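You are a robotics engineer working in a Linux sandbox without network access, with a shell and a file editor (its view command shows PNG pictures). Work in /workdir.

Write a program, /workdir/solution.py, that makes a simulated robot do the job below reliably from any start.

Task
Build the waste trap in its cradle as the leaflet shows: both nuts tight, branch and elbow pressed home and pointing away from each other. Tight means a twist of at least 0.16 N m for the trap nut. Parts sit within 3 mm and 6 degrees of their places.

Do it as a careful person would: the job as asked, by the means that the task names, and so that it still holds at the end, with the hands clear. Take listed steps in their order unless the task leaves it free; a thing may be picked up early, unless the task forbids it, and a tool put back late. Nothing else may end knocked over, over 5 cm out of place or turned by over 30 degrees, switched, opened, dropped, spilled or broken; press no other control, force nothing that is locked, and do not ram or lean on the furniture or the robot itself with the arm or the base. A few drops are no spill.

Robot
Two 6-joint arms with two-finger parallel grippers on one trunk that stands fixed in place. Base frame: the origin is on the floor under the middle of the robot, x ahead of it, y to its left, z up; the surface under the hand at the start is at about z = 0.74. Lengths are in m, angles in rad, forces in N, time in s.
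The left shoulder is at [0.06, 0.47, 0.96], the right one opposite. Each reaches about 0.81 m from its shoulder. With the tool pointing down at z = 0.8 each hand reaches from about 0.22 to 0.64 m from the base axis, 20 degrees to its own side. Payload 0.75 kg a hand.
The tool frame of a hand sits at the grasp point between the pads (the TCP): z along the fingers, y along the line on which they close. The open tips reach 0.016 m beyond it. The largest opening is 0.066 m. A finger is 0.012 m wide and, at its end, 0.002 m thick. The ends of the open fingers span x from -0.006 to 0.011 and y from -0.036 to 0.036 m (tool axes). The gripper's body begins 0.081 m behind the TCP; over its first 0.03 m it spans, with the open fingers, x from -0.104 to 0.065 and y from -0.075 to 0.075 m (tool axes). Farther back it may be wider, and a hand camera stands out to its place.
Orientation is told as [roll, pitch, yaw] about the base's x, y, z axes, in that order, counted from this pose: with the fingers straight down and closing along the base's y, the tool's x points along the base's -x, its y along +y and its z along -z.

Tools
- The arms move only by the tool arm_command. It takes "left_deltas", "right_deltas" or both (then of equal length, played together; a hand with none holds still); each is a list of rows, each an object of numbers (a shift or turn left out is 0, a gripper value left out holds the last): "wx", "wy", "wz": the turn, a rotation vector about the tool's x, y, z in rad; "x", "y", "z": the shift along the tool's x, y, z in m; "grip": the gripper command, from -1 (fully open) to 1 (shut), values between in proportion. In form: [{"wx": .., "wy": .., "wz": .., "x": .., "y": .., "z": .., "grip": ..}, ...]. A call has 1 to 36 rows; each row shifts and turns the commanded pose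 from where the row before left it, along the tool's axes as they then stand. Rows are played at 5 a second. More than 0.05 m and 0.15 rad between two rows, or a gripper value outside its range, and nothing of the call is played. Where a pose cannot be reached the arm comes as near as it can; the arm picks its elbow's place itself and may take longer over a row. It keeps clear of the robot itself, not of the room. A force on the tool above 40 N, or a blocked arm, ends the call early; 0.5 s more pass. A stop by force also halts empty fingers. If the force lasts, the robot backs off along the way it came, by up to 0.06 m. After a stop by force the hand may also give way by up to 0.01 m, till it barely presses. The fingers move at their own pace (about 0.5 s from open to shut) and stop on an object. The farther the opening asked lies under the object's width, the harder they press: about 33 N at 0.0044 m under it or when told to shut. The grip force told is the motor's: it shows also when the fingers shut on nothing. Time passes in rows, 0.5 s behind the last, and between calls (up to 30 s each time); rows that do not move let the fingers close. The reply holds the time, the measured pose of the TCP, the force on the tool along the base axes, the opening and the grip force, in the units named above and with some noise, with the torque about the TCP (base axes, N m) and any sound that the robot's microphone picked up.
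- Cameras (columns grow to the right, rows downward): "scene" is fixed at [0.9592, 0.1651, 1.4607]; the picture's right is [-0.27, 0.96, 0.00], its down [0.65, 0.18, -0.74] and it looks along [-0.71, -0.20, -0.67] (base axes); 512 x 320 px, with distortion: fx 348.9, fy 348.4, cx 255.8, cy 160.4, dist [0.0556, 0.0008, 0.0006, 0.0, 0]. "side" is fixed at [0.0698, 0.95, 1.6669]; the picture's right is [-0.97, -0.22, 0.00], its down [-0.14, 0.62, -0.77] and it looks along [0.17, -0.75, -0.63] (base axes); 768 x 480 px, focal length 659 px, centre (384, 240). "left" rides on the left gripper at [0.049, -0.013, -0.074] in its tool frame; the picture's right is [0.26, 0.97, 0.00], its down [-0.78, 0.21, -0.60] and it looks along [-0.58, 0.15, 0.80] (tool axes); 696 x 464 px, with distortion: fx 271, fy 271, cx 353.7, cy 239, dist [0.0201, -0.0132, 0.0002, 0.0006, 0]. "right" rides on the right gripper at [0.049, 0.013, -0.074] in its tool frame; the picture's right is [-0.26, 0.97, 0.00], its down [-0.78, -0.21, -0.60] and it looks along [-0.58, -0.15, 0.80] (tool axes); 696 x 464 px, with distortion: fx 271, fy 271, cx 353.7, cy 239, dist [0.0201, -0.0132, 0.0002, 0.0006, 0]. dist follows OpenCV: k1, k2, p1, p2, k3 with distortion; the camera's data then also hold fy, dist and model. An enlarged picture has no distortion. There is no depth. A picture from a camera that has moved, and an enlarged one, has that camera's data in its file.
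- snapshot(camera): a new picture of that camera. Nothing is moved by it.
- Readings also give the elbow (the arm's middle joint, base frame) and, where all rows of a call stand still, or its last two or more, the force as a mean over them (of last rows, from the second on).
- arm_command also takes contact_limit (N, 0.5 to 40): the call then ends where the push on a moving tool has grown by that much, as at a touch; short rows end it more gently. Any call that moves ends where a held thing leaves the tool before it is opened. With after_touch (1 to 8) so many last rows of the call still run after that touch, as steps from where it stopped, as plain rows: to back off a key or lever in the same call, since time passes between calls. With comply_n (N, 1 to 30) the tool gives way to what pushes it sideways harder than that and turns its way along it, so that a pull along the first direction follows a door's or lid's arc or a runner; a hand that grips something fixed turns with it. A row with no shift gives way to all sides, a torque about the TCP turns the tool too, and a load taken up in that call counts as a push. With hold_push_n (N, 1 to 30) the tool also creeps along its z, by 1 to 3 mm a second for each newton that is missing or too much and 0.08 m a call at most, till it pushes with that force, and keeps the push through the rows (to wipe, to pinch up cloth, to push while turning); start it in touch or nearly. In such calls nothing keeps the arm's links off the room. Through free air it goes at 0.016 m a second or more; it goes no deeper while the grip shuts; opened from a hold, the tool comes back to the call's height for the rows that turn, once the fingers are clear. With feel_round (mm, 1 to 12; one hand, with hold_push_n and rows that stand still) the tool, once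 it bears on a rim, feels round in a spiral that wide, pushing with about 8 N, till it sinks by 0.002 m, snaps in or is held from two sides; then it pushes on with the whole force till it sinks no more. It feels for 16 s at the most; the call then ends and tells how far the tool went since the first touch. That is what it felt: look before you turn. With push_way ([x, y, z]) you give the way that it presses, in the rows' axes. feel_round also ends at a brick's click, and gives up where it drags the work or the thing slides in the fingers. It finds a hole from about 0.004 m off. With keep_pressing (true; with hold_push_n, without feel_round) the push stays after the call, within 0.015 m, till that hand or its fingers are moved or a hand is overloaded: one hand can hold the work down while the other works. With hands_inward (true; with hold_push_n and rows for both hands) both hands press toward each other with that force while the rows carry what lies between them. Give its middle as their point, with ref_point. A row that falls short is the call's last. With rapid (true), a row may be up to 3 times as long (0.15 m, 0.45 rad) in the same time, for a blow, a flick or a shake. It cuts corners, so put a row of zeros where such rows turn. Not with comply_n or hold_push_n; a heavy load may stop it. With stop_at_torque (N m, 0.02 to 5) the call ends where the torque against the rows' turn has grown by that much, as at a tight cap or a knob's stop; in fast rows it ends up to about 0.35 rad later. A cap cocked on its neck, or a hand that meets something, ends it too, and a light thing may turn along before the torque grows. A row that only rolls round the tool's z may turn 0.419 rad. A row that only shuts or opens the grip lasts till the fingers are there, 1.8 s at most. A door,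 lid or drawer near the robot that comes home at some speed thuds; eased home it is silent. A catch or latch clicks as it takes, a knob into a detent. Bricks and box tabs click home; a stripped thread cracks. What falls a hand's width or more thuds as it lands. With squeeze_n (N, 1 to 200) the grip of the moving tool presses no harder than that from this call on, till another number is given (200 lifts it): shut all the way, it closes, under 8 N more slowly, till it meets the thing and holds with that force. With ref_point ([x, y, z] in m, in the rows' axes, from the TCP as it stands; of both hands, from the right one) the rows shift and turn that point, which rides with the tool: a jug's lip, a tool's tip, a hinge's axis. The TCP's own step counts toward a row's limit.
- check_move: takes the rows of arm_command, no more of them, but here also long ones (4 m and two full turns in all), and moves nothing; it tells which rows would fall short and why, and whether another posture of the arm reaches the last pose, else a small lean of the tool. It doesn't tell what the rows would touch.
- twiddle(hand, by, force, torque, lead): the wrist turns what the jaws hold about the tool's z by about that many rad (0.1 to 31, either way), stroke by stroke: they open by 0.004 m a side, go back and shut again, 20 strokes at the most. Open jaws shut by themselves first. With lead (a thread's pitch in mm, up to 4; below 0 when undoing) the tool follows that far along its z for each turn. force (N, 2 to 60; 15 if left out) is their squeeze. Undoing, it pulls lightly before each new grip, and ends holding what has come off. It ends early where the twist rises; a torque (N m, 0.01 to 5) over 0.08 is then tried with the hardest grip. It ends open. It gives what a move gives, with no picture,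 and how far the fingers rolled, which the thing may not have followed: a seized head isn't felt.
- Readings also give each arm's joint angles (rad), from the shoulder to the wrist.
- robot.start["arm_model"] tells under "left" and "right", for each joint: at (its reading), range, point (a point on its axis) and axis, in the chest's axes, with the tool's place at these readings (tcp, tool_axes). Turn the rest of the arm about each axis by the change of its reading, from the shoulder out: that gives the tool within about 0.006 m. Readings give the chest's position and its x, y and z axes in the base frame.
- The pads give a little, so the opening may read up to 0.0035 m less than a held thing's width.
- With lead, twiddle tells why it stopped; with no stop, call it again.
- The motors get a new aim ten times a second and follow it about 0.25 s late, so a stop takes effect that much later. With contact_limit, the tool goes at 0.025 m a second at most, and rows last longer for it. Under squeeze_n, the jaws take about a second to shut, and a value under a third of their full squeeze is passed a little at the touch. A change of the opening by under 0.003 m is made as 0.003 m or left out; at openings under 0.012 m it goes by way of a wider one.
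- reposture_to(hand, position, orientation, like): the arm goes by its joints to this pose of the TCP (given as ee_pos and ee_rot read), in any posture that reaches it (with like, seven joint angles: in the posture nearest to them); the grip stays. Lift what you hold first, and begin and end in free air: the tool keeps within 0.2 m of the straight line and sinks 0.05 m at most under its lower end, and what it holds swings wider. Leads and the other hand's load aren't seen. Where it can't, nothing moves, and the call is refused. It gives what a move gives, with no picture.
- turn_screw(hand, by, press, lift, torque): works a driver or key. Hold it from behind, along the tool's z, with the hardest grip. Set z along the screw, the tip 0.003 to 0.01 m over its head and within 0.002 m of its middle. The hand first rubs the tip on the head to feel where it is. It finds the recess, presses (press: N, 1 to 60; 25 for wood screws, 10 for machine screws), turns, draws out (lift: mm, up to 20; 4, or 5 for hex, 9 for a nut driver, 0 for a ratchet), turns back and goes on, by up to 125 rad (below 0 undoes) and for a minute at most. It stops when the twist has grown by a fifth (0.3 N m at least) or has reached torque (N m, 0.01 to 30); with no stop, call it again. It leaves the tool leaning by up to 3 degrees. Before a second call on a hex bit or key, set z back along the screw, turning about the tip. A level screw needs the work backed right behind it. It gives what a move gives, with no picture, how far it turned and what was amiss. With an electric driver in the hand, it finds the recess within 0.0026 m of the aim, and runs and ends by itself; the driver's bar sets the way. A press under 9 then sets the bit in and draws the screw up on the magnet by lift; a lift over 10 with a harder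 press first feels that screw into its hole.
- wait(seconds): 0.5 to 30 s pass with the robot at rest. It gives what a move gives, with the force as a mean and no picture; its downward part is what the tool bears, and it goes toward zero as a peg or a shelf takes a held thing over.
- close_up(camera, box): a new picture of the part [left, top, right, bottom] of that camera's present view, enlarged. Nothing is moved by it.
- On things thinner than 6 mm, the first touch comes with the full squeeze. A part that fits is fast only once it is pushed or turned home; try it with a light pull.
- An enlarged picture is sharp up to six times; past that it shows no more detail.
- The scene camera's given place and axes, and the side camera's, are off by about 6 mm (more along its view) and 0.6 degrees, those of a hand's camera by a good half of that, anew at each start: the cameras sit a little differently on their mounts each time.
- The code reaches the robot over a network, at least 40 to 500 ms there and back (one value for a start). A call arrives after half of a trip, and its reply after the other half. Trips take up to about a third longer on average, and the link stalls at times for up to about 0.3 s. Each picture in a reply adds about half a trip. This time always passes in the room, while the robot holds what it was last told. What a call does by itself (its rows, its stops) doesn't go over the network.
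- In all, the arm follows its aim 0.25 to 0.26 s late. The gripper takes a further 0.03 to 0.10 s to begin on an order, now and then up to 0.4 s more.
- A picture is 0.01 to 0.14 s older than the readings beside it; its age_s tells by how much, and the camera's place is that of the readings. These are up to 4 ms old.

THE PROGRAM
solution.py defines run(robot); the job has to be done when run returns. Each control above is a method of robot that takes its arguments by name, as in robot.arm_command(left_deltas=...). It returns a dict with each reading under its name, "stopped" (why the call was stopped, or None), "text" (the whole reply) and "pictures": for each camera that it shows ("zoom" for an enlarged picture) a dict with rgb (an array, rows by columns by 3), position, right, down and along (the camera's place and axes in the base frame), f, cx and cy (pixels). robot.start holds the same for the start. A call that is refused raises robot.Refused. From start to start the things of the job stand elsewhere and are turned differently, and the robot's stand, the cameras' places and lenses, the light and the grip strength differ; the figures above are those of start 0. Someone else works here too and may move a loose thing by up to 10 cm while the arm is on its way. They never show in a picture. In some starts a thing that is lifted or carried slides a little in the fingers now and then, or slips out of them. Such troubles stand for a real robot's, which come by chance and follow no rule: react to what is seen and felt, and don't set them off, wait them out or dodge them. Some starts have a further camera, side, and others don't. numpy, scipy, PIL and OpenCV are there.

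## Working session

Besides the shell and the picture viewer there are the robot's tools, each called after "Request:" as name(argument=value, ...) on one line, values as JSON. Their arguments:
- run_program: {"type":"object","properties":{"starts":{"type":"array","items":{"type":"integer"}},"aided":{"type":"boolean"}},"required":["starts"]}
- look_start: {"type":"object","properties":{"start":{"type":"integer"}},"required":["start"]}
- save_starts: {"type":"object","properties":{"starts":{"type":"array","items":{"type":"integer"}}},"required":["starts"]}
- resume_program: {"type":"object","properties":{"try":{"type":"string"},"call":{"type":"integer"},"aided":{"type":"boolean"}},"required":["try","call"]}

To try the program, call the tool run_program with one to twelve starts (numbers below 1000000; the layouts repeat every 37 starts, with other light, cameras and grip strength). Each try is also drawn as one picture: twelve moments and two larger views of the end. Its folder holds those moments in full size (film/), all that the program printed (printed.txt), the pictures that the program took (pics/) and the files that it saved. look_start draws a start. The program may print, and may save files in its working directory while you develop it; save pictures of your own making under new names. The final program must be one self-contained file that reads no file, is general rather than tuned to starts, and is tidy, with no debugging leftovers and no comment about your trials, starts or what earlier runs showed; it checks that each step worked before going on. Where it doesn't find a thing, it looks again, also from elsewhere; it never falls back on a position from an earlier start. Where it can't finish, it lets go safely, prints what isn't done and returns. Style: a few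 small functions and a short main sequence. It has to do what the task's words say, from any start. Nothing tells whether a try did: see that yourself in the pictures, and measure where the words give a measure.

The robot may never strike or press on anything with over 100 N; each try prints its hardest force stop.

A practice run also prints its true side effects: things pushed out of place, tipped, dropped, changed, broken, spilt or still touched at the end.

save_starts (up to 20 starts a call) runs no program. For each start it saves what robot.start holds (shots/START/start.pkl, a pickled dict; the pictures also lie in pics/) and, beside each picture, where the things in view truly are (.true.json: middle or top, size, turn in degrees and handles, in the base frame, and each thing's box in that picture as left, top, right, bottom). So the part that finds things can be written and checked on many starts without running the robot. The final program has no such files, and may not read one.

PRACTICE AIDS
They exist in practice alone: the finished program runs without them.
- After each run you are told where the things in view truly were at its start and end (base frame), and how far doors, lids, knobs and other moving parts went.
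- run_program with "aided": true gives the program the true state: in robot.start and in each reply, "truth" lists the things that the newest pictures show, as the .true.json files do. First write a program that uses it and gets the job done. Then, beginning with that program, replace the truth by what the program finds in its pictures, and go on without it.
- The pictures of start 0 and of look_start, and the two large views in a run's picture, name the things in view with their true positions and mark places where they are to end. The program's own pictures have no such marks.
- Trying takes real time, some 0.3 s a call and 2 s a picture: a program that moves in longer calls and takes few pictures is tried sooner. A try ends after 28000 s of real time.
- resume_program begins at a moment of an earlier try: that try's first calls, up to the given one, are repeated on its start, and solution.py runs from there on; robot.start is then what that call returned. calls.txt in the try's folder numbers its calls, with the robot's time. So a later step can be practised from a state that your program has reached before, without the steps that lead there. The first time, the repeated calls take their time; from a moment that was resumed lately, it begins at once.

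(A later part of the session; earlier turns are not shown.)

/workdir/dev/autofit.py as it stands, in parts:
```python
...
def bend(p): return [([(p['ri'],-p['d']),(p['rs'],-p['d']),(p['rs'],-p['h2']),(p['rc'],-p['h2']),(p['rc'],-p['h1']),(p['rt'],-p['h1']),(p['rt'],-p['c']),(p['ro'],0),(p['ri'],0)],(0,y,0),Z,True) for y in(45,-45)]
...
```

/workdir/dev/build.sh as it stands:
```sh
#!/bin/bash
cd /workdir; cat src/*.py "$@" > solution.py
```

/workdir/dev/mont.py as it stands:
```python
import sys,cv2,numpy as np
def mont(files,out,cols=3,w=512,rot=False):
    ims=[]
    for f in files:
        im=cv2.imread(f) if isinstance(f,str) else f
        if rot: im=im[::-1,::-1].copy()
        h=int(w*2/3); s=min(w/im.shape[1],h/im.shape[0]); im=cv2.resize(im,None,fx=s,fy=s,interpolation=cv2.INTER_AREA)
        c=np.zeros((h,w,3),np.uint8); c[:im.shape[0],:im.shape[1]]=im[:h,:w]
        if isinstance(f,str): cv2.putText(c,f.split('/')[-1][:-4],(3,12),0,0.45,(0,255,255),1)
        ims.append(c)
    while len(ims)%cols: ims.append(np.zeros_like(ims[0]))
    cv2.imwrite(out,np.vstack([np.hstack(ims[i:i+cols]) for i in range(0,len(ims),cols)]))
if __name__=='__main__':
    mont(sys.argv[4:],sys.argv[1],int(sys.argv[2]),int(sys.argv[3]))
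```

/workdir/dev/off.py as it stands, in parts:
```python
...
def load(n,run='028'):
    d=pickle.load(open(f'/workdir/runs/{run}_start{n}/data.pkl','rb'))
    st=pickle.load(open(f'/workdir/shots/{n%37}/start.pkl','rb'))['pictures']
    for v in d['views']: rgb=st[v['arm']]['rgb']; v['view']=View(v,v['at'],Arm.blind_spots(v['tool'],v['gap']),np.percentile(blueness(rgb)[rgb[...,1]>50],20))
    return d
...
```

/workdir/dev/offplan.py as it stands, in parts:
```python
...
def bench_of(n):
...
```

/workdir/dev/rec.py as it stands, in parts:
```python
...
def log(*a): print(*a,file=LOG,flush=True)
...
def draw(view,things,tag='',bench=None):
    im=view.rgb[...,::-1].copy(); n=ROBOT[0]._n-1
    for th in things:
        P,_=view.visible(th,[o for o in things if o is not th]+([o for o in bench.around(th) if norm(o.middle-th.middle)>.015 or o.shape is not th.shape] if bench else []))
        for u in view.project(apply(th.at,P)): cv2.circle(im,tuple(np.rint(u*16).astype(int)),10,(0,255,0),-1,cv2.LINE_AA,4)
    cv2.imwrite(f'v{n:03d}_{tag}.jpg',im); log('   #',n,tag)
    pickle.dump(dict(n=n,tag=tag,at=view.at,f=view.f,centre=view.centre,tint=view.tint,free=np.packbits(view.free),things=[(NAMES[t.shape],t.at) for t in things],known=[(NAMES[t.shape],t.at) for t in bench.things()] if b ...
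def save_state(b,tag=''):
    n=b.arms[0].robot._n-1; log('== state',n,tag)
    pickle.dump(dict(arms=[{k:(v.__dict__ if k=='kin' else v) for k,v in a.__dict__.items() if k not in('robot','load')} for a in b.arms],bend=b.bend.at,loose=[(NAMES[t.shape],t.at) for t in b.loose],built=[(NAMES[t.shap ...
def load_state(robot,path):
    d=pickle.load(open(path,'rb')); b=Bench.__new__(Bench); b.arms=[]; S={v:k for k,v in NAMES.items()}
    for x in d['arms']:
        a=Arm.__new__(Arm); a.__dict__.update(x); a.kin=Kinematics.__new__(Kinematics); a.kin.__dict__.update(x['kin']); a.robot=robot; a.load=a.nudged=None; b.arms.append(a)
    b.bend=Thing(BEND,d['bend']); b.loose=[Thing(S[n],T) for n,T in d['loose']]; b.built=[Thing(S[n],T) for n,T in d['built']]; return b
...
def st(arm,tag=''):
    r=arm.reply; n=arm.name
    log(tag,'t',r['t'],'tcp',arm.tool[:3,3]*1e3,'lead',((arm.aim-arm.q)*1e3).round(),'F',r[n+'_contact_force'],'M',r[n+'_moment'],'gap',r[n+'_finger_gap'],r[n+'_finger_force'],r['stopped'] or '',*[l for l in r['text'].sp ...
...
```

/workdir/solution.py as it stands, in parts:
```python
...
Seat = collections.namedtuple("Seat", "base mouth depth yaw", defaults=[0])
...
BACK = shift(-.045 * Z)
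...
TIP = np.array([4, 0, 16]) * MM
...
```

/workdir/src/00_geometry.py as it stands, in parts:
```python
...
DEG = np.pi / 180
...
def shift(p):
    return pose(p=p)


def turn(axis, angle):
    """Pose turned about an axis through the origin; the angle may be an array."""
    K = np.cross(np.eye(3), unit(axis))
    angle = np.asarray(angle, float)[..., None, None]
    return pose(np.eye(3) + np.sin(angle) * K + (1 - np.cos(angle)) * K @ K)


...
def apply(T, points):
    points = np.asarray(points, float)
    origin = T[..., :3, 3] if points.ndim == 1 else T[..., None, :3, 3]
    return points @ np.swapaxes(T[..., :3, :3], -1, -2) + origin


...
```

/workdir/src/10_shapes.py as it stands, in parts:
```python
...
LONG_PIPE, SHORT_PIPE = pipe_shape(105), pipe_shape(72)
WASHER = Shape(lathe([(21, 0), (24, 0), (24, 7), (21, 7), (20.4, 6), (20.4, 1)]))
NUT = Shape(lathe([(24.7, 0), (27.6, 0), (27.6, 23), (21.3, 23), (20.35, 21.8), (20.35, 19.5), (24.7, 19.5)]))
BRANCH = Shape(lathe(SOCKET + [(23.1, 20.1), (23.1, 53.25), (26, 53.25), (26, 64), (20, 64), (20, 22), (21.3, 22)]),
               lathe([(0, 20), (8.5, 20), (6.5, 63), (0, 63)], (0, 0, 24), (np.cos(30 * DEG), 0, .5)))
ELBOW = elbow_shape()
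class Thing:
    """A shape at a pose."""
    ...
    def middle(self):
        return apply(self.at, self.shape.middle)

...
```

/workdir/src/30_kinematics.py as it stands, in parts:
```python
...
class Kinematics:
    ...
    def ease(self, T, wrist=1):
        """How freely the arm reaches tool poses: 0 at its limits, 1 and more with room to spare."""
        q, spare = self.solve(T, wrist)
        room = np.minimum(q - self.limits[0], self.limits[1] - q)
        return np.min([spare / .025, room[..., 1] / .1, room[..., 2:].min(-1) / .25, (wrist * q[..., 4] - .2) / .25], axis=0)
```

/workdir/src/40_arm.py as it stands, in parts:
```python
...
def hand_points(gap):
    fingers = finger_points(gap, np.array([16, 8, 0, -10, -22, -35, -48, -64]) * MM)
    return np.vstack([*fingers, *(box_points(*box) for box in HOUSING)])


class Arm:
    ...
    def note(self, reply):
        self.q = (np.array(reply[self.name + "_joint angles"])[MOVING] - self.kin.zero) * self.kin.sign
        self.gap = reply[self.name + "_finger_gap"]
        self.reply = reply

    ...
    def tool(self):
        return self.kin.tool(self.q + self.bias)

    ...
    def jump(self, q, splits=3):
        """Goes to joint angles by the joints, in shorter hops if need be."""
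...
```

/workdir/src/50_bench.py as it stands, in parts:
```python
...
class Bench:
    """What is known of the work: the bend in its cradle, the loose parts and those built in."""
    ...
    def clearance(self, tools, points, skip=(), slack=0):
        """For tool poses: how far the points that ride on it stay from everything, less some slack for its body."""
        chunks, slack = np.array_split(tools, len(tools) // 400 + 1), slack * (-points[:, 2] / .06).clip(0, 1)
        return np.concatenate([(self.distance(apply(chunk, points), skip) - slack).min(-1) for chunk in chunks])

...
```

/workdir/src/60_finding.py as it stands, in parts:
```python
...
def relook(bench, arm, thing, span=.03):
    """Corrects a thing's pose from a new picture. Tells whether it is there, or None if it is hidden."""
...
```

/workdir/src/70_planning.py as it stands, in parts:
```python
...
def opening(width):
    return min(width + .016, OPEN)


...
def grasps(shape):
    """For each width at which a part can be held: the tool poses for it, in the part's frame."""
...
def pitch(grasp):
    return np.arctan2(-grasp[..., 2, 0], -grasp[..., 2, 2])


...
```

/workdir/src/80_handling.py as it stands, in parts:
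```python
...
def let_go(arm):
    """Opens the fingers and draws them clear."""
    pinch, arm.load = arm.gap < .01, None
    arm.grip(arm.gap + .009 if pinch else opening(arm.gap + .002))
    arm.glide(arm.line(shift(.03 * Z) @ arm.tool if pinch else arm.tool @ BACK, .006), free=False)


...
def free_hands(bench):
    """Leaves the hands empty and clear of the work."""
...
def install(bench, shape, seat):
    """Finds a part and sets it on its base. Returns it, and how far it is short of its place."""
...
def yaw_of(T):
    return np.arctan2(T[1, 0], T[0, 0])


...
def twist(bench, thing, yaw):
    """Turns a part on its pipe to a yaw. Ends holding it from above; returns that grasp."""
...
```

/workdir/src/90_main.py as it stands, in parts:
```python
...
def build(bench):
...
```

```bash
cd /workdir && export OMP_NUM_THREADS=1; cat > /tmp/t.py <<'E'
import sys; sys.path.insert(0,'/workdir/dev')
from offplan import *
b,ts=bench_of(3)
b.loose=[t for t in b.loose if t.shape not in (LONG_PIPE,SHORT_PIPE,WASHER)]
th=[t for t in b.loose if t.shape is NUT and t.middle[0]>.6][0]
for built in (0,1):
  if built: b.built=[Thing(LONG_PIPE,b.bend.at@shift([0,.045,-.03])),Thing(SHORT_PIPE,b.bend.at@shift([0,-.045,-.03]))]
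  for arm in b.arms:
    for w,P in grasps(NUT):
        T=th.at@P; S=np.array([T,T@BACK,shift(.03*Z)@T]); e=arm.kin.ease(S).min(0); ok=e>.15
        if not ok.any(): print(arm.name,w,'unreach'); continue
        r=np.minimum(*[b.clearance(s[ok],hand_points(opening(w)),(th,),.008) for s in S[:2]]); i=r.argmax()
        print(built,arm.name,w,ok.sum(),'room %.1f'%(r[i]*1e3),'ease %.2f'%e[ok][i],'pitch %.0f'%(pitch(P[ok][i])/DEG),T[ok][i][:3,2],apply(P[ok][i],TIP)*1e3)
E
python3 /tmp/t.py; (FROM=4 python3 dev/offplan.py $(seq 0 2 36) > /tmp/p0.txt 2>&1 &  FROM=4 python3 dev/offplan.py $(seq 1 2 36) > /tmp/p1.txt 2>&1; wait); cat /tmp/p0.txt /tmp/p1.txt | sort -n | sed 's/:-240//g'
```

```text
left 0.056 unreach
left 0.007200000000000001 unreach
0 right 0.056 73 room -23.5 ease 0.24 pitch 67 [ 0.2  0.9 -0.4] [2.5 9.4 9.9]
0 right 0.007200000000000001 42 room -5.0 ease 0.84 pitch 37 [ 0.3  0.5 -0.8] [ 21.8 -10.3  14.5]
left 0.056 unreach
left 0.007200000000000001 unreach
1 right 0.056 73 room -23.5 ease 0.24 pitch 67 [ 0.2  0.9 -0.4] [2.5 9.4 9.9]
1 right 0.007200000000000001 42 room -9.0 ease 1.44 pitch 45 [ 0.4  0.6 -0.7] [ 21.7 -10.5  14.8]
0 0.40 0.00 nul 1.8/15/15|[l -185/22]|nur 1.6/-0/0|[r -148/22]|brr 1.4/52/36|[l 45:45/7]|elr 2.4/90/47|[r 0:0/22] 20s
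1 0.40 0.00 nur 2.1/22/22|[l -185/22]|nul 2.1/37/37|[r -148/22]|brl 2.8/82/18|[l -45:-45/7]|elr 2.2/7/26|[r 30:30/22] 18s
2 0.40 -0.15 nur 1.8/15/15|[r -240/15]|nur 4.0/45/45|[r -185/22]|brl 1.2/52/36|[r 45:45/-0]|elr 3.6/82/32|[r -15:-15/22] 17s
3 0.55 -0.05 nut FAIL [627. -91. 769.]|[l -55/45]|Rl2.4>nur 1.8/22/22|[r -92/30]|brl 1.1/52/39|[r 15:15/37]|elr 2.1/82/22|[r 0:0/30] 12s
4 0.40 0.05 nul 1.8/15/15|[l -203/22]|nur 1.8/15/15|[r -129/22]|brl 3.3/105/21|[l -90:-90/-0]|elr 5.5/-135/55|[r 15:15/22] 17s
5 0.45 0.10 nul 1.8/15/15|[l -203/22]|nul 2.2/45/45|[r -74/37]|brl 1.3/52/36|[l -60:-60/-0]|elr 2.0/90/53|[r 0:0/37] 15s
6 0.45 -0.10 nur 1.8/15/15|[l -74/37]|nur 2.0/30/30|[r -148/22]|brl 1.2/52/36|[r 30:30/15]|elr 2.9/82/22|[r 0:0/22] 15s
7 0.40 -0.05 nur 2.1/37/37|[l -129/22]|Rl2.6>nur 1.7/15/15|[r -166/22]|brl 1.3/52/36|[l 0:0/15]|elr 2.7/112/32|[r -15:-15/22] 19s
8 0.45 0.05 nul 1.8/15/15|[l -185/22]|nur 1.9/22/22|[r -111/30]|brl 1.8/52/38|[l -90:-90/7]|elr 2.0/90/43|[r 0:0/22] 16s
9 0.45 0.10 nul 1.8/15/15|[l -203/22]|nur 2.0/30/30|[r -74/37]|brl 2.0/75/13|[l -75:-75/-0]|ell 6.4/-127/37|[l 35:105/15]|[r 70:70/37] 17s
10 0.50 0.05 nul 1.8/15/15|[l -129/22]|nur 2.0/30/30|[r -92/37]|brl 1.1/52/39|[l 0:0/15]|elr 2.0/90/43|[r 0:0/37] 13s
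11 0.40 0.10 nul 1.8/15/15|[l -240/22]|nur 1.9/22/22|[r -92/30]|brl 1.8/82/6|[l 0:0/-0]|Rl3.2>elr 4.4/150/45|[r -30:-30/45] 21s
12 0.45 0.10 nul 1.8/15/15|[l -203/22]|nul 1.7/7/7|[r -74/37]|brl 1.0/45/43|[l 0:0/-0]|elr 2.0/90/53|[r 0:0/37] 20s
13 0.45 0.00 nul 1.8/15/15|[l -129/22]|nur 1.7/7/7|[r -129/22]|brl 1.2/52/36|[l 0:0/15]|elr 2.5/82/53|[r 15:15/22] 14s
14 0.40 0.05 nul 1.8/15/15|[l -203/22]|nur 1.8/15/15|[r -129/22]|brr 3.0/60/39|[l 15:15/-0]|elr 4.6/142/30|[r -30:-30/22] 19s
15 0.50 -0.05 nul 2.1/37/37|[l -92/37]|Rl2.3>nur 1.6/7/7|[r -111/22]|brl 2.6/90/3|[r 15:15/30]|Rr3.7>elr 2.3/60/58|[r -15:-15/22] 18s
16 0.45 0.00 nul 1.8/15/15|[l -129/22]|nur 0.7/7/7|[r -129/22]|brl 2.6/82/14|[l -90:-90/15]|elr 2.0/90/53|[r 0:0/22] 14s
17 0.40 0.05 nul 2.1/37/37|[l -203/22]|nur 1.8/15/15|[r -129/22]|brl 1.7/45/43|[l -60:-60/-0]|elr 3.2/-90/43|[r 0:0/22] 16s
18 0.40 0.15 nul 1.8/15/15|[l -240/22]|nul 1.8/15/15|[l -74/22]|brl 1.1/52/36|[l 0:0/-0]|ell 5.8/-97/52|[l 30:30/-0] 22s
19 0.40 0.00 nul 1.8/15/15|[l -185/22]|nur 1.6/-0/0|[r -148/30]|brl 1.1/52/36|[l 0:0/7]|Rr3.0>elr 3.3/135/28|[r -15:-15/22] 20s
20 0.40 0.00 nul 2.1/37/37|[l -185/22]|nur 1.6/-0/0|[r -129/22]|brl 1.9/67/21|[l -60:-60/7]|elr 2.0/90/43|[r 0:0/22] 17s
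21 0.40 0.05 nul 1.8/15/15|[l -203/22]|nur 1.8/15/15|[r -129/22]|brl 1.6/67/21|[l -60:-60/-0]|elr 2.0/7/26|[r 45:45/22] 16s
22 0.40 -0.05 nul 1.8/15/15|[l -129/22]|nur 1.6/-0/0|[r -166/22]|brl 1.4/52/36|[l -75:-75/15]|elr 3.2/127/28|[r -15:-15/22] 16s
23 0.55 -0.10 nur 3.5/22/22|[r -18/37]|Rl2.5>nur 1.7/15/15|[r -92/15]|brl 3.8/105/21|[r -77:-135/37]|[r -58:-58/37]|elr 2.0/90/47|[r 0:0/22] 12s
24 0.40 0.00 nul 1.8/15/15|[l -185/22]|nur 1.6/-0/0|[r -148/22]|brl 1.3/52/36|[l -60:-60/7]|ell 4.8/105/46|[r 34:120/45]|[r 86:86/30] 18s
25 0.55 0.05 nul 2.1/22/22|[l -111/37]|Rl2.4>nul 2.8/37/37|[r -55/45]|brl 1.5/52/36|[l -105:-105/37]|elr 2.1/90/43|[r 0:0/52] 13s
26 0.40 0.05 nul 1.8/15/15|[l -203/22]|nur 1.8/15/15|[r -129/22]|brl 2.0/60/31|[l -75:-75/-0]|elr 1.4/37/12|[r 15:15/22] 19s
27 0.45 0.10 nul 1.8/15/15|[l -203/22]|nul 1.7/7/7|[r -74/37]|brl 1.7/52/36|[l -60:-60/-0]|elr 2.0/90/43|[r 0:0/37] 18s
28 0.50 -0.05 nul 2.1/37/37|[l -92/37]|nur 1.8/7/7|[r -111/22]|brl 1.5/52/36|[l -87:-105/45]|[r -17:-17/30]|elr 1.9/52/62|[r 15:15/22] 11s
29 0.40 -0.05 nul 1.8/15/15|[l -129/22]|nur 1.7/7/7|[r -166/22]|brr 1.6/45/43|[r 45:45/15]|elr 2.2/97/40|[r 0:0/22] 15s
30 0.40 0.05 nul 1.8/15/15|[l -203/22]|nur 1.8/15/15|[r -129/22]|brl 2.4/75/21|[l 0:0/-0]|elr 2.8/97/37|[r 15:15/22] 16s
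31 0.45 0.10 nul 1.8/15/15|[l -203/22]|nur 1.2/30/30|[r -74/37]|brl 8.2/112/24|[l 105:105/-0]|elr 2.3/7/26|[r 60:60/37] 16s
32 0.40 -0.05 nur 2.5/30/30|[l -129/22]|Rl2.6>nur 1.7/15/15|[r -166/22]|brl 1.1/52/39|[l 0:0/15]|ell 2.7/75/54|[r 90:90/7] 18s
33 0.50 -0.05 nur 2.9/45/45|[l -92/37]|nur 1.8/7/7|[r -111/22]|brl 1.5/67/21|[r 15:15/30]|Rr3.4>elr 2.7/112/32|[r 0:0/22] 14s
34 0.40 0.15 nul 1.8/15/15|[l -240/22]|nul 1.7/7/7|[l -74/22]|brl 2.0/52/39|[l -45:-45/-0]|elr 3.8/135/38|[l -15:-15/-0] 19s
35 0.40 0.00 nul 1.8/15/15|[l -185/22]|nur 1.7/-0/0|[r -148/22]|brl 2.2/67/24|[l -75:-75/7]|elr 2.0/7/26|[r 0:0/22] 17s
36 0.45 -0.10 nur 1.8/15/15|[l -74/37]|nur 2.0/37/37|[r -148/22]|brl 1.5/52/36|[r -105:-105/37]|elr 2.2/82/22|[r 60:60/22] 14s
```

```bash
cd /workdir && cat > dev/x14.py <<'E'
def say(r): log('   >>',[l for l in r['text'].split('\n') if not l.startswith(('left_', 'right_', 'chest', 't:'))])
def press_test(bench,thing,pipe,L,grasp):
    arm=grasp.arm
    for F in (5,10,15,20,25,30):
        way=(arm.tool[:3,:3].T@-Z).tolist()
        r=arm.robot.arm_command(**{arm.name+'_deltas':[{}]*15},hold_push_n=F,push_way=way); arm.note(r); st(arm,'F%d'%F); say(r)
        relook(bench,arm,thing,.012); log('   PRESS',F,(thing.at[:3,3]-apply(pipe.at,L*Z))*1e3,thing.at[:2,2]/DEG,yaw_of(thing.at)/DEG)
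    arm.jump(arm.q,0); let_go(arm); relook(bench,arm,thing,.012); log('   FREE',(thing.at[:3,3]-apply(pipe.at,L*Z))*1e3,thing.at[:2,2]/DEG,yaw_of(thing.at)/DEG)
def tops(bench):
    for pipe,L,sh,y in zip(bench.built[:2],(.105,.072),(BRANCH,ELBOW),(90*DEG,-90*DEG)):
        y+=yaw_of(bench.bend.at)
        th,short=install(bench,sh,Seat(pipe,L*Z,.02,turn(Z,y))); save_state(bench,'placed')
        g=twist(bench,th,y); save_state(bench,'twisted')
        press_test(bench,th,pipe,L,g); save_state(bench,'pressed')
@guard
def run(robot):
    if robot.start['t']>1:
        bench=load_state(robot,'/workdir/runs/030_start0/state622.pkl'); bench.bend.at=pickle.load(open('/workdir/runs/030_start0/state33.pkl','rb'))['bend']
    else:
        bench=Bench(robot); build(bench)
    tops(bench); free_hands(bench)
E
dev/build.sh dev/rec.py dev/x14.py; python3 -c "import solution"; rm -f log.txt views.pkl
```

```text
(no output)
```

Request:
run_program(starts=[0,2,4,7,23,10])

```text
start 0: the program ran to its end; ended at 1408 s after 1270 calls; force stops 0; side effects: none; picture: runs/031_start0/film.png
truly, at the start (base frame, m): long pipe middle [0.421, 0.192, 0.81], turned -56.0 degrees; sealing washer middle [0.29, 0.15, 0.771], turned -90.0 degrees; short pipe middle [0.231, -0.214, 0.794], turned 109.0 degrees; sealing washer middle [0.29, -0.15, 0.771], turned -90.0 degrees; trap nut middle [0.261, 0.258, 0.769], turned 30.0 degrees; appliance branch middle [0.224, 0.03, 0.777], turned 43.0 degrees; trap nut middle [0.488, -0.234, 0.769], turned -174.0 degrees; outlet elbow middle [0.327, -0.232, 0.782], turned 158.0 degrees; trap bend middle [0.4, 0.0, 0.811], turned -90.0 degrees; waste trap board middle [0.36, 0.0, 0.782], turned -90.0 degrees; leaflet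 middle [0.686, -0.085, 0.873], turned -96.0 degrees
truly, at the end (base frame, m): long pipe middle [0.407, 0.043, 0.885], turned 157.0 degrees; sealing washer middle [0.407, 0.042, 0.866], turned -61.0 degrees; short pipe middle [0.408, -0.048, 0.869], turned 119.0 degrees; sealing washer middle [0.408, -0.048, 0.866], turned -47.0 degrees; trap nut middle [0.407, 0.042, 0.863], turned -106.0 degrees; appliance branch middle [0.231, 0.025, 0.778], turned 44.0 degrees; trap nut middle [0.408, -0.048, 0.872], turned -127.0 degrees; outlet elbow middle [0.336, -0.236, 0.782], turned 158.0 degrees
trouble nut it is no longer where it was
trouble nut it is nowhere to be seen
trouble nut it is nowhere to be seen
trouble nut it is nowhere to be seen
trouble nut it is nowhere to be seen
trouble nut it is nowhere to be seen
trouble nut it is nowhere to be seen
trouble nut it is nowhere to be seen

start 2: the program ran to its end; ended at 722 s after 501 calls; force stops 0; side effects: none; picture: runs/031_start2/film.png
truly, at the start (base frame, m): long pipe middle [0.219, 0.097, 0.81], turned -103.0 degrees; sealing washer middle [0.29, 0.0, 0.771], turned -90.0 degrees; short pipe middle [0.379, -0.488, 0.794], turned -12.0 degrees; sealing washer middle [0.29, -0.3, 0.771], turned -90.0 degrees; trap nut middle [0.273, 0.215, 0.763], turned 51.0 degrees; appliance branch middle [0.4, 0.185, 0.777], turned 170.0 degrees; trap nut middle [0.509, -0.174, 0.769], turned 7.0 degrees; outlet elbow middle [0.598, -0.478, 0.762], turned 10.0 degrees; trap bend middle [0.4, -0.15, 0.811], turned -90.0 degrees; waste trap board middle [0.36, -0.15, 0.782], turned -90.0 degrees; leaflet middle [0.671, -0.111, 0.873], turned -95.0 degrees
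truly, at the end (base frame, m): long pipe middle [0.4, -0.105, 0.885], turned -105.0 degrees; sealing washer middle [0.4, -0.106, 0.866], turned -80.0 degrees; short pipe middle [0.4, -0.195, 0.869], turned -10.0 degrees; sealing washer middle [0.4, -0.195, 0.866], turned -99.0 degrees; trap nut middle [0.4, -0.195, 0.863], turned 66.0 degrees; appliance branch middle [0.4, 0.185, 0.777], turned 170.0 degrees; trap nut middle [0.4, -0.105, 0.863], turned -172.0 degrees; outlet elbow middle [0.598, -0.478, 0.762], turned 10.0 degrees; trap bend middle [0.4, -0.15, 0.811], turned -90.0 degrees; waste trap board middle [0.36, -0.15, 0.782], turned -90.0 degrees; leaflet middle [0.671, -0.111, 0.873], turned -95.0 degrees
trouble nut it does not find its seat

start 4: the program ran to its end; ended at 1003 s after 587 calls; force stops 7, the hardest at 52 N; side effects: none; picture: runs/031_start4/film.png
truly, at the start (base frame, m): long pipe middle [0.488, 0.338, 0.81], turned -84.0 degrees; sealing washer middle [0.29, 0.2, 0.771], turned -90.0 degrees; short pipe middle [0.286, -0.285, 0.794], turned -31.0 degrees; sealing washer middle [0.29, -0.1, 0.771], turned -90.0 degrees; trap nut middle [0.267, 0.098, 0.769], turned -82.0 degrees; appliance branch middle [0.373, 0.178, 0.777], turned 120.0 degrees; trap nut middle [0.337, -0.184, 0.769], turned -6.0 degrees; outlet elbow middle [0.484, 0.053, 0.782], turned -115.0 degrees; trap bend middle [0.4, 0.05, 0.811], turned -90.0 degrees; waste trap board middle [0.36, 0.05, 0.782], turned -90.0 degrees; leaflet middle [0.682, 0.007, 0.873], turned -85.0 degrees
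truly, at the end (base frame, m): long pipe middle [0.399, 0.094, 0.885], turned -41.0 degrees; sealing washer middle [0.399, 0.094, 0.866], turned -72.0 degrees; short pipe middle [0.4, 0.005, 0.869], turned 4.0 degrees; sealing washer middle [0.401, 0.005, 0.866], turned -90.0 degrees; trap nut middle [0.4, 0.095, 0.863], turned -43.0 degrees; appliance branch middle [0.35, 0.178, 0.777], turned 128.0 degrees; trap nut middle [0.401, 0.005, 0.863], turned -65.0 degrees; outlet elbow middle [0.485, 0.052, 0.782], turned -115.0 degrees
trouble branch the hand met something
trouble branch the hand met something
trouble branch the hand met something
trouble branch the hand met something
trouble branch the hand met something
trouble branch the hand met something
trouble branch the hand met something
trouble branch the hand met something

start 7: the program ran to its end; ended at 1443 s after 1326 calls; force stops 0; side effects: none; picture: runs/031_start7/film.png
truly, at the start (base frame, m): long pipe middle [0.233, -0.005, 0.81], turned -80.0 degrees; sealing washer middle [0.29, 0.1, 0.771], turned -90.0 degrees; short pipe middle [0.257, -0.273, 0.794], turned -78.0 degrees; sealing washer middle [0.29, -0.2, 0.771], turned -90.0 degrees; trap nut middle [0.496, 0.257, 0.769], turned 16.0 degrees; appliance branch middle [0.281, 0.186, 0.777], turned 95.0 degrees; trap nut middle [0.487, -0.107, 0.769], turned 61.0 degrees; outlet elbow middle [0.327, -0.331, 0.782], turned -111.0 degrees; trap bend middle [0.4, -0.05, 0.811], turned -90.0 degrees; waste trap board middle [0.36, -0.05, 0.782], turned -90.0 degrees; leaflet middle [0.689, -0.084, 0.873], turned -99.0 degrees
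truly, at the end (base frame, m): long pipe middle [0.399, -0.006, 0.885], turned -98.0 degrees; sealing washer middle [0.399, -0.005, 0.866], turned -53.0 degrees; short pipe middle [0.4, -0.095, 0.869], turned -84.0 degrees; sealing washer middle [0.399, -0.006, 0.873], turned -12.0 degrees; trap nut middle [0.496, 0.257, 0.769], turned 16.0 degrees; appliance branch middle [0.281, 0.186, 0.777], turned 95.0 degrees; trap nut middle [0.487, -0.107, 0.769], turned 61.0 degrees; outlet elbow middle [0.327, -0.331, 0.782], turned -111.0 degrees
trouble washer it is nowhere to be seen
trouble washer it is nowhere to be seen
trouble washer it is nowhere to be seen
trouble washer it is nowhere to be seen
trouble washer it is nowhere to be seen
trouble washer it is nowhere to be seen
trouble washer it is nowhere to be seen
trouble washer it is nowhere to be seen

start 23: the program ran to its end; ended at 1513 s after 1226 calls; force stops 0; side effects: trap washer0 on the floor; picture: runs/031_start23/film.png
truly, at the start (base frame, m): long pipe middle [0.419, -0.086, 0.81], turned -40.0 degrees; sealing washer middle [0.44, 0.05, 0.771], turned -90.0 degrees; short pipe middle [0.515, -0.392, 0.794], turned 158.0 degrees; sealing washer middle [0.44, -0.25, 0.771], turned -90.0 degrees; trap nut middle [0.393, 0.223, 0.769], turned 39.0 degrees; appliance branch middle [0.64, 0.159, 0.777], turned 160.0 degrees; trap nut middle [0.42, -0.433, 0.769], turned -143.0 degrees; outlet elbow middle [0.654, -0.404, 0.781], turned -2.0 degrees; trap bend middle [0.55, -0.1, 0.811], turned -90.0 degrees; waste trap board middle [0.51, -0.1, 0.782], turned -90.0 degrees
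truly, at the end (base frame, m): long pipe middle [0.075, -0.156, 0.066], turned 122.0 degrees; sealing washer middle [-0.583, -1.717, 0.024], turned -128.0 degrees; short pipe middle [0.55, -0.145, 0.869], turned 165.0 degrees; sealing washer middle [0.55, -0.058, 0.866], turned -161.0 degrees; trap nut middle [0.393, 0.223, 0.769], turned 39.0 degrees; appliance branch middle [0.64, 0.159, 0.777], turned 160.0 degrees; trap nut middle [0.42, -0.433, 0.769], turned -143.0 degrees; outlet elbow middle [0.654, -0.404, 0.781], turned -2.0 degrees
trouble washer it is nowhere to be seen
trouble washer it is nowhere to be seen
trouble washer it is nowhere to be seen
trouble washer it is nowhere to be seen
trouble washer it is nowhere to be seen
trouble washer it is nowhere to be seen
trouble washer it is nowhere to be seen
trouble washer it is nowhere to be seen

start 10: the program ran to its end; ended at 1394 s after 1010 calls; force stops 0; side effects: none; picture: runs/031_start10/film.png
truly, at the start (base frame, m): long pipe middle [0.589, 0.224, 0.81], turned -64.0 degrees; sealing washer middle [0.39, 0.2, 0.771], turned -90.0 degrees; short pipe middle [0.617, -0.243, 0.794], turned -145.0 degrees; sealing washer middle [0.39, -0.1, 0.771], turned -90.0 degrees; trap nut middle [0.308, 0.212, 0.769], turned -98.0 degrees; appliance branch middle [0.373, 0.414, 0.769], turned 14.0 degrees; trap nut middle [0.324, -0.281, 0.769], turned -41.0 degrees; outlet elbow middle [0.36, -0.218, 0.782], turned -21.0 degrees; trap bend middle [0.5, 0.05, 0.811], turned -90.0 degrees; waste trap board middle [0.46, 0.05, 0.782], turned -90.0 degrees
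truly, at the end (base frame, m): long pipe middle [0.5, 0.094, 0.885], turned -71.0 degrees; sealing washer middle [0.5, 0.095, 0.866], turned -56.0 degrees; short pipe middle [0.5, 0.004, 0.869], turned -161.0 degrees; sealing washer middle [0.501, 0.004, 0.866], turned -78.0 degrees; trap nut middle [0.5, 0.094, 0.863], turned -110.0 degrees; appliance branch middle [0.501, 0.111, 0.95], turned -92.0 degrees; trap nut middle [0.5, 0.004, 0.863], turned -99.0 degrees; outlet elbow middle [0.36, -0.218, 0.782], turned -21.0 degrees
trouble short it is nowhere to be seen
trouble short it does not find its seat
trouble nut it does not find its seat
trouble elbow it is no longer where it was
trouble elbow it is no longer where it was
trouble elbow it is no longer where it was
trouble elbow it is no longer where it was
trouble elbow it is no longer where it was
trouble elbow it is no longer where it was
trouble elbow it is no longer where it was
trouble elbow it is no longer where it was
```

```bash
cd /workdir
awk '/plan branch/{f=1} f' runs/031_start10/log.txt | grep -v "^   #\|^identify" | awk '/plan elbow/{exit} 1' | cut -c1-210 | sed 's/lead \[[^]]*\]//' | tr -s ' ' | head -90
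```

```text
plan branch left cost 0.8 pitch 37 lean 28 [ 0. 0. 12.] 1
relook branch True 0.65 [-12.06 -2.48 -5.3 ] [373.04 420.94 785.73]
plan branch left cost 1.0 pitch 30 lean 37 [ 0. 0. 57.] 1
plan branch left cost 1.0 pitch 30 lean 37 [ 0. 0. 57.] 1
relook branch True 0.65 [ -1.32 -6.78 -14.18] [371.73 414.17 771.55]
plan branch left cost 1.1 pitch 37 lean 30 [ 0. 0. 12.] 1
relook branch True 0.64 [11.9 8.53 20.85] [383.62 422.7 792.4 ]
plan branch left cost 0.8 pitch 37 lean 30 [ 0. 0. 12.] 1
relook branch True 0.62 [ 1.49 0.36 -1.2 ] [385.11 423.06 791.2 ]
relook branch True 0.66 [-0.5 -0.17 -0.14] [384.62 422.89 791.07]
relook branch True 0.65 [-0.71 0.26 -0.85] [383.91 423.15 790.21]
 miss [-0.53 0.63 0.4 ]
shut t 1099.4 tcp [385.39 431.12 771.64] F [0.9, -2.6, 7.1] M [0.04, 0.1, 0.16] gap 0.0468 33.1 
 load 0.62 gap 0.0468 [-0.28 -0.13 -0.66] [ 6.21 -52.86]
carry [0.05] [1] lean 39 yaw 90
 load 0.58 gap 0.0468 [-0.37 0.03 0.64] [-0.08 -0.69]
 base 0.68 [ 0.71 -0.28 0.12] [-0.52 -0.29]
lower [-0.35 2.26 16.2 ] [ -2. -10. 5. -10. -8. 6.]
 load 0.58 gap 0.0468 [-0.09 -0.02 -0.64] [1.08 0.22]
 base 0.78 [ 0.7 -0.2 0. ] [-0.34 -0.68]
lower [-1.19 1.27 -1.99] [-2. -7. -6. -8. -1. 3.]
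 load 0.53 gap 0.0468 [ 0.07 -0.06 -0.07] [ 0.54 -0.15]
 base 0.80 [ 1.01 -0.19 0.01] [-0.36 -0.79]
lower [-0.62 0.67 -1.32] [ -3. -25. -14. -4. 3. -4.]
 load 0.53 gap 0.0468 [ 0.16 -0.12 -0.02] [ 0.67 -0.53]
 base 0.81 [ 0.75 -0.17 0.01] [-0.43 -0.96]
lower [-0.83 0.16 -0.51] [ -3. -23. -5. -6. -9. 7.]
 load 0.58 gap 0.0468 [-0.32 0.35 0.1 ] [-0.78 -0.2 ]
 base 0.79 [ 0.98 -1.56 -0.02] [-0.39 -0.97]
lower [ 0.39 -0.53 -3.55] [ -1. -23. -5. -4. -3. 3.]
down t 1124.4 tcp [499.96 93.97 937.55] F [-0.6, -1.0, 5.7] M [0.21, 0.04, -0.01] gap 0.0468 33.7 
SEAT branch 0.53 [ 3.97 -2.29 -0.99] [-1.77 -0.38]
== state 870 placed
swing branch left -8 of -8 pitch 15 3.7 [ 0. 0. 57.]
relook branch True 0.61 [-14.59 -17.69 1. ] [484.96 89.21 952.1 ]
relook branch True 0.62 [-10.15 9.5 1.38] [474.81 98.72 953.48]
relook branch True 0.58 [ 2.94 -8.14 -0.43] [477.75 90.57 953.05]
 miss [ 2.47 -6.84 -4.29]
relook branch True 0.61 [ 3.6 -3.45 -0.1 ] [481.34 87.12 952.94]
 miss [ 2.78 -4.56 -0.17]
relook branch True 0.61 [ 0.89 -0.21 -0.28] [482.24 86.91 952.66]
 miss [-0.45 -4.23 0.08]
relook branch True 0.60 [ 0.06 -0.42 -0.15] [482.3 86.5 952.51]
 miss [-0.68 -2.59 -1.65]
relook branch True 0.60 [-0.32 0.15 0.14] [481.97 86.64 952.65]
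 miss [ 1.17 -1.2 3.13]
relook branch True 0.60 [0.48 0.03 0.48] [482.45 86.67 953.14]
 miss [ 0.91 -0.43 2.21]
shut t 1166.6 tcp [495.9 98.13 983.15] F [-4.7, 5.9, 0.0] M [-0.25, -0.21, -0.1] gap 0.049 32.8 
relook branch True 0.57 [ 0.03 1.99 -1.55] [481.93 91.39 951.3 ]
twisted -102.1 t 1167.9 tcp [497.01 98.87 982.76] F [21.2, -22.5, 5.6] M [0.21, 0.22, 0.11] gap 0.049 33.4 
swing branch left -102 of -102 pitch 15 3.7 [ 0. 0. 12.]
relook branch True 0.57 [ 1.48 -0.27 1.1 ] [483.41 91.13 952.39]
relook branch True 0.60 [-1.11 -0.03 1.4 ] [482.3 91.1 953.79]
relook branch True 0.67 [-0.01 -1.35 -0.18] [482.29 89.75 953.61]
 miss [-2.7 -0.77 -3.77]
relook branch True 0.68 [-0.14 -0.08 -0.87] [482.15 89.66 952.74]
 miss [-0.34 -1.86 -5.26]
relook branch True 0.63 [ 0.95 0.28 -0.36] [483.1 89.95 952.38]
 miss [-0.41 -1.64 0.54]
shut t 1193.4 tcp [498.18 93.44 940.62] F [1.6, -0.3, 1.1] M [-0.11, 0.02, -0.01] gap 0.0468 33.1 
relook branch True 0.65 [-0.02 2.31 2.96] [498.36 110.45 953.56]
twisted -1.4 t 1197.5 tcp [498.65 92.73 938.75] F [-20.1, 14.8, -0.6] M [-0.18, -0.38, 0.09] gap 0.0468 32.7 
== state 909 twisted
F5 t 1202.7 tcp [500.09 91.57 938.43] F [-5.5, 2.9, 7.2] M [-0.13, -0.21, 0.08] gap 0.0468 33.2 
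 >> ["left joints allow a turn about the tool's z of: [1.92, -4.014]"]
relook branch True 0.50 [-2.01 -3.14 -0.87] [496.36 107.31 952.69]
 PRESS 5 [ 0.32 -2. -19.39] [ 0. -0.] 100.42875894972583
F10 t 1207.6 tcp [501.04 91.96 938.77] F [3.7, -4.2, 14.9] M [0.08, 0.12, 0.08] gap 0.0468 33.6 
 >> ["left joints allow a turn about the tool's z of: [1.92, -4.014]"]
relook branch True 0.53 [ 4.17 -0.98 -0.2 ] [500.53 106.33 952.49]
 PRESS 10 [ 2.95 -3.19 -19.58] [-0. -0.] 94.82054203201453
F15 t 1212.4 tcp [501.37 91.39 938.57] F [7.0, -6.3, 20.7] M [0.33, 0.48, -0.03] gap 0.0468 32.9 
 >> ["left joints allow a turn about the tool's z of: [1.92, -4.014]"]
relook branch True 0.61 [-0.16 -1.7 -1.25] [500.37 104.63 951.24]
 PRESS 15 [ 1.8 -4.95 -20.84] [-0. 0.] 91.23825361197065
F20 t 1217.3 tcp [501.66 91.75 936.5 ] F [5.5, -4.9, 25.6] M [0.28, 0.54, 0.01] gap 0.0468 33.4 heard: snap
 >> ["left joints allow a turn about the tool's z of: [1.92, -4.014]", 'heard: snap']
relook branch True 0.57 [-1.07 1.74 -0.34] [499.3 106.37 950.89]
 PRESS 20 [ 2.19 -3.11 -21.18] [ 0. -0.] 96.51013181284199
F25 t 1222.2 tcp [503.34 89.39 913.69] F [9.6, -9.1, 29.4] M [0.2, 0.44, -0.06] gap 0.042 28.6 
 >> ["left joints allow a turn about the tool's z of: [1.92, -4.014]"]
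relook branch True 0.46 [-3.88 -2.27 0.32] [495.42 104.09 951.22]
 PRESS 25 [ -3.73 -5.12 -21.04] [ 6.16 -0.06] 101.63224171802999
F30 t 1227.0 tcp [503.79 88.81 911.71] F [2.2, -2.3, 35.9] M [0.25, 0.76, -0.1] gap 0.0418 28.2 
 >> ["left joints allow a turn about the tool's z of: [1.92, -4.014]"]
 PRESS 30 [ -3.73 -5.12 -21.04] [ 6.16 -0.06] 101.63224171802999
relook branch True 0.63 [4.13 4.63 0.43] [499.55 108.72 951.65]
 FREE [ 0.57 -0.86 -20.42] [-0. 0.] 89.75354869007414
== state 925 pressed
```

```bash
cd /workdir && R=runs/031_start10; ls $R/v8[3-9]* $R/v9[0-4]* | sed 's/.*\/v//;s/.jpg//' | tr '\n' ' '; python3 dev/mont.py /tmp/m.png 3 520 $(ls $R/v8[3-9]* $R/v9[0-2]* | awk 'NR==2||NR==4||NR==11||NR==13||NR==16||NR==18||NR==19||NR==27||NR==34')
```

```text
834_relook 837_relook 842_relook 845_relook 847_relook 849_relook 852_sight 856_sight 858_sight 860_sight 862_sight 864_sight 870_seat 873_relook 876_relook 878_relook 880_relook 882_relook 884_relook 886_relook 888_relook 891_relook 898_relook 900_relook 902_relook 904_relook 906_relook 909_relook 911_relook 913_relook 915_relook 917_relook 919_relook 925_relook 929_relook 930_wide 931_ident 934_relook 937_relook 943_relook 946_relook 
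```

View /tmp/m.png

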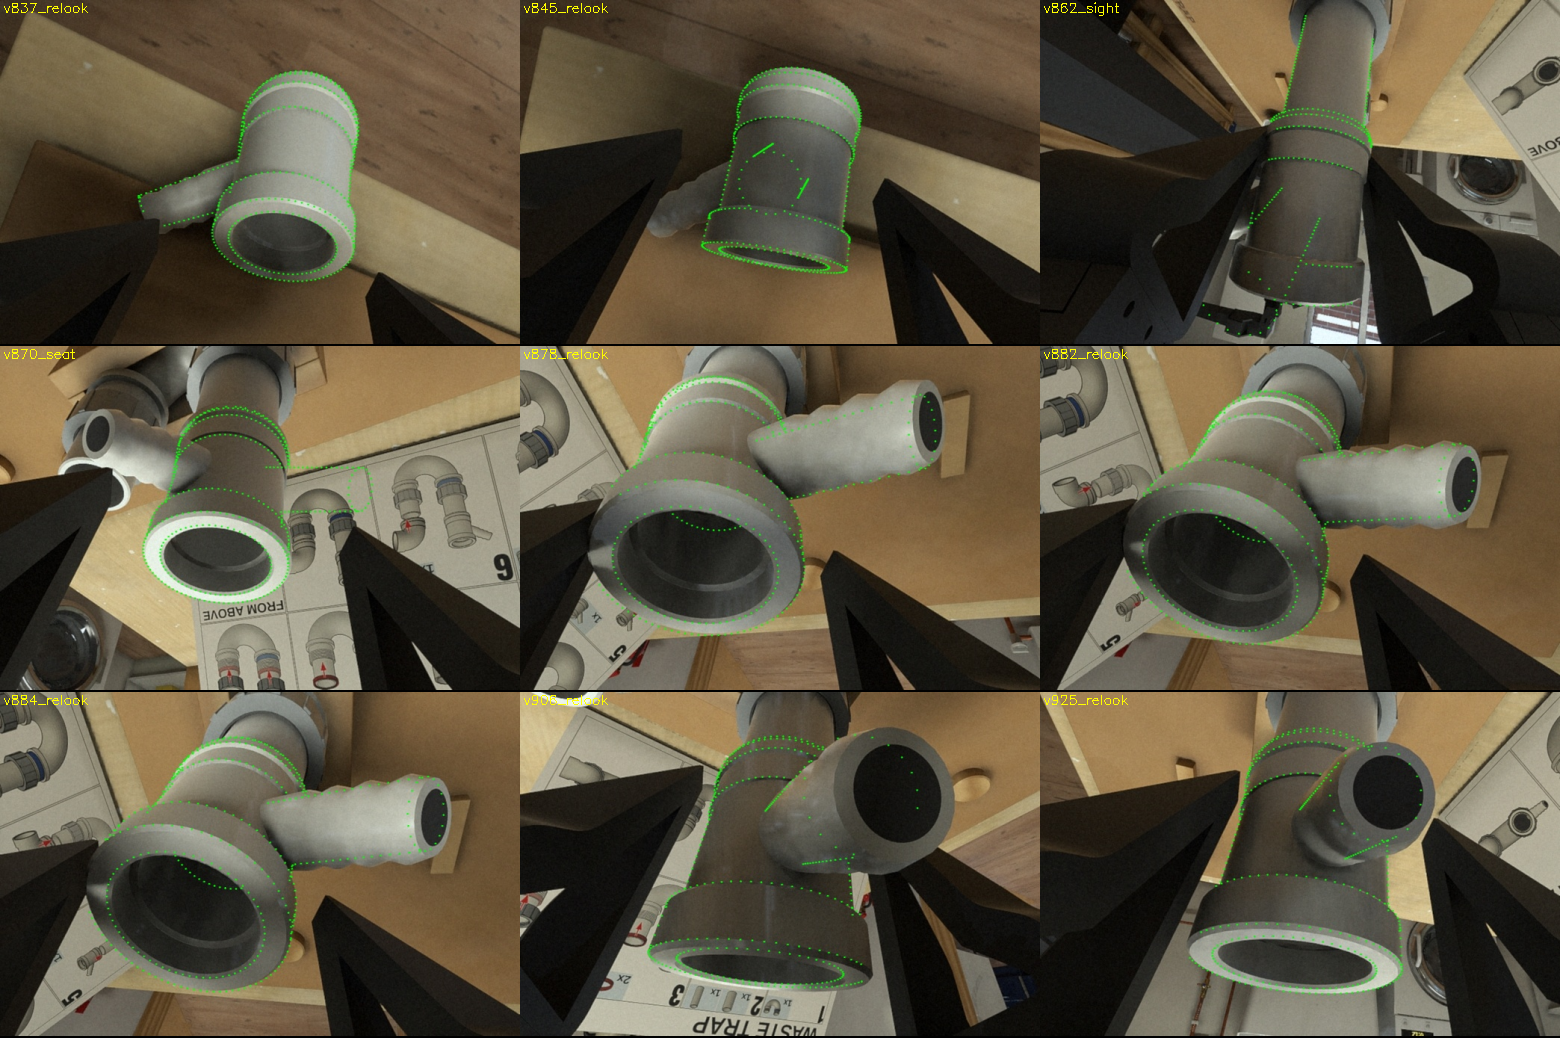

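```bash
cd /workdir && cat > dev/lg.sh <<'E'
#!/bin/bash
# lg.sh RUN FROM TO : compact log between picture call numbers
awk -v a=$2 -v b=$3 '/^   # /{n=$2; if(n>=a&&n<=b) printf " #%s\n", n; next} n>=a-1 && n<b {printf "%s | ", $0}' runs/$1/log.txt | sed 's/lead \[[^]]*\]//g; s/np.float64//g' | tr -s ' ' | cut -c1-${4:-260}
E
chmod +x dev/lg.sh; for n in 0 2 4 7 23 10; do echo "--- $n: $(grep -v '^   #' runs/031_start$n/log.txt | tail -2 | head -1 | cut -c1-100)"; awk '/^   # /{n=$2} /TROUBLE|SEAT|== state|RELAY|Error/{printf "%s %s; ", n, $0}' runs/031_start$n/log.txt | sed 's/== state [0-9]*//g; s/TROUBLE/T/g' | tr -s ' ' | cut -c1-900; echo; done
```

```text
--- 0: <run_path>.Trouble: it could not be set on its seat
4 calibrated; 99 SEAT long 0.80 [ 0.38 0.27 -0.69] [ 0.02 -0.03]; 136 SEAT short 0.83 [-0.51 1.01 -0.27] [ 0.17 -0.02]; 142 pipes; 171 SEAT washer 0.84 [-0.44 -0.42 -0.15] [-1.29 0.6 ]; 176 washer; 213 SEAT washer 0.87 [ 0.17 0.59 -2.53] [-0.48 -0.65]; 218 washer; 225 T nut it is no longer where it was; 262 SEAT nut 0.77 [-0.9 -0.01 2.03] [-0.44 0.04]; 269 nut; 346 tight; 373 SEAT nut 0.34 [ 1.05 -0.67 3.98] [9.09 7.51]; 449 T nut it is nowhere to be seen; 572 T nut it is nowhere to be seen; 661 T nut it is nowhere to be seen; 835 T nut it is nowhere to be seen; 970 T nut it is nowhere to be seen; 1093 T nut it is nowhere to be seen; 1267 T nut it is nowhere to be seen; 

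--- 2: Refused: row 8 steps farther than a row can; nothing moved
25 calibrated; 131 SEAT long 0.78 [-1.1 -0.4 -0.44] [0.35 0.12]; 158 SEAT short 0.86 [-0.41 -0.62 -0.58] [ 0.43 -0.01]; 164 pipes; 193 SEAT washer 0.87 [-0.09 -0.34 -1.85] [-0.07 -0.32]; 198 washer; 250 SEAT washer 0.90 [-0.52 -1.26 -1.65] [ 0.36 -0.56]; 255 washer; 277 SEAT nut 0.69 [-2.45 -2.14 1.73] [-0.13 0.02]; 285 nut; 343 tight; 411 T nut it does not find its seat; 411 SEAT nut 0.82 [-0.84 -0.24 1.46] [ 0.73 -0.57]; 419 nut; 482 tight; 

--- 4: <run_path>.Trouble: it could not be set on its seat
4 calibrated; 103 SEAT long 0.78 [ 0.44 -0.09 -1.16] [ 0.28 -0.01]; 144 SEAT short 0.88 [0.08 1.2 0.21] [ 0.16 -0.22]; 152 pipes; 182 SEAT washer 0.90 [ 0.06 -0.16 -0.57] [-1.18 -0.38]; 187 washer; 213 SEAT washer 0.85 [-1.16 -0.33 -2.42] [-0.49 0.26]; 219 washer; 247 SEAT nut 0.73 [-2.08 3.11 0.91] [ 0.18 -1.39]; 253 nut; 300 tight; 327 SEAT nut 0.78 [-0.83 1.57 0.16] [-0.04 -0.16]; 335 nut; 397 tight; 421 T branch the hand met something; 447 T branch the hand met something; 467 T branch the hand met something; 494 T branch the hand met something; 520 T branch the hand met something; 537 T branch the hand met something; 557 T branch the hand met something; 581 T branch the hand met something; 

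--- 7: <run_path>.Trouble: it could not be set on its seat
11 calibrated; 110 SEAT long 0.77 [ 0.42 -1.49 0.23] [0.47 0.54]; 161 SEAT short 0.86 [-0.89 -0.28 -1.05] [0.24 0.22]; 167 pipes; 194 SEAT washer 0.43 [-0.77 -0.27 1.27] [-11.34 6.69]; 225 SEAT washer 0.69 [-0.75 -1.43 5.32] [ 0.63 -0.56]; 230 washer; 364 T washer it is nowhere to be seen; 501 T washer it is nowhere to be seen; 638 T washer it is nowhere to be seen; 775 T washer it is nowhere to be seen; 912 T washer it is nowhere to be seen; 1049 T washer it is nowhere to be seen; 1186 T washer it is nowhere to be seen; 1323 T washer it is nowhere to be seen; 

--- 23: <run_path>.Trouble: it could not be set on its seat
4 calibrated; 108 SEAT long 0.74 [-1.03 -0.92 0.05] [0.48 0.28]; 152 SEAT short 0.79 [1.31 0.51 0.28] [ 0.11 -0.3 ]; 158 pipes; 188 SEAT washer 0.01 [ 0.03 -0.63 72.33] [-1.32 1.12]; 227 SEAT washer 0.94 [ 0.75 -0.58 -1.33] [-0.12 -0.25]; 232 washer; 353 T washer it is nowhere to be seen; 478 T washer it is nowhere to be seen; 602 T washer it is nowhere to be seen; 727 T washer it is nowhere to be seen; 851 T washer it is nowhere to be seen; 975 T washer it is nowhere to be seen; 1099 T washer it is nowhere to be seen; 1223 T washer it is nowhere to be seen; 

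--- 10: <run_path>.Trouble: it could not be set on its seat
4 calibrated; 110 SEAT long 0.78 [0.11 0.63 0. ] [ 0.08 -0.36]; 158 T short it is nowhere to be seen; 243 T short it does not find its seat; 248 SEAT short 0.20 [-2.5 1.9 28.36] [0.01 0.85]; 285 SEAT short 0.86 [-0.65 1.09 -0.78] [ 0.08 -0.39]; 292 pipes; 331 SEAT washer 0.85 [-0.2 -1.42 -2.19] [-1.06 -0.5 ]; 336 washer; 382 SEAT washer 0.90 [ 1.68 -0.46 -0.69] [-0.56 -0.29]; 387 washer; 454 T nut it does not find its seat; 460 SEAT nut 0.30 [-1.79 -6.37 47.44] [ 4.62 -9.59]; 530 SEAT nut 0.74 [-0.82 -0.3 0.91] [ 0.04 -0.1 ]; 537 nut; 615 tight; 688 SEAT nut 0.81 [-1.34 1.52 2.12] [ 0.37 -0. ]; 696 nut; 828 tight; 864 SEAT branch 0.53 [ 3.97 -2.29 -0.99] [-1.77 -0.38]; 870 placed; 909 twisted; 925 pressed; 937 T elbow it is no longer where it was; 946 T elbow it is no longer where it was; 957 T elbow it is no longer where it was; 967 T elbow it is no longer where it was; 977 T elbow it i
```

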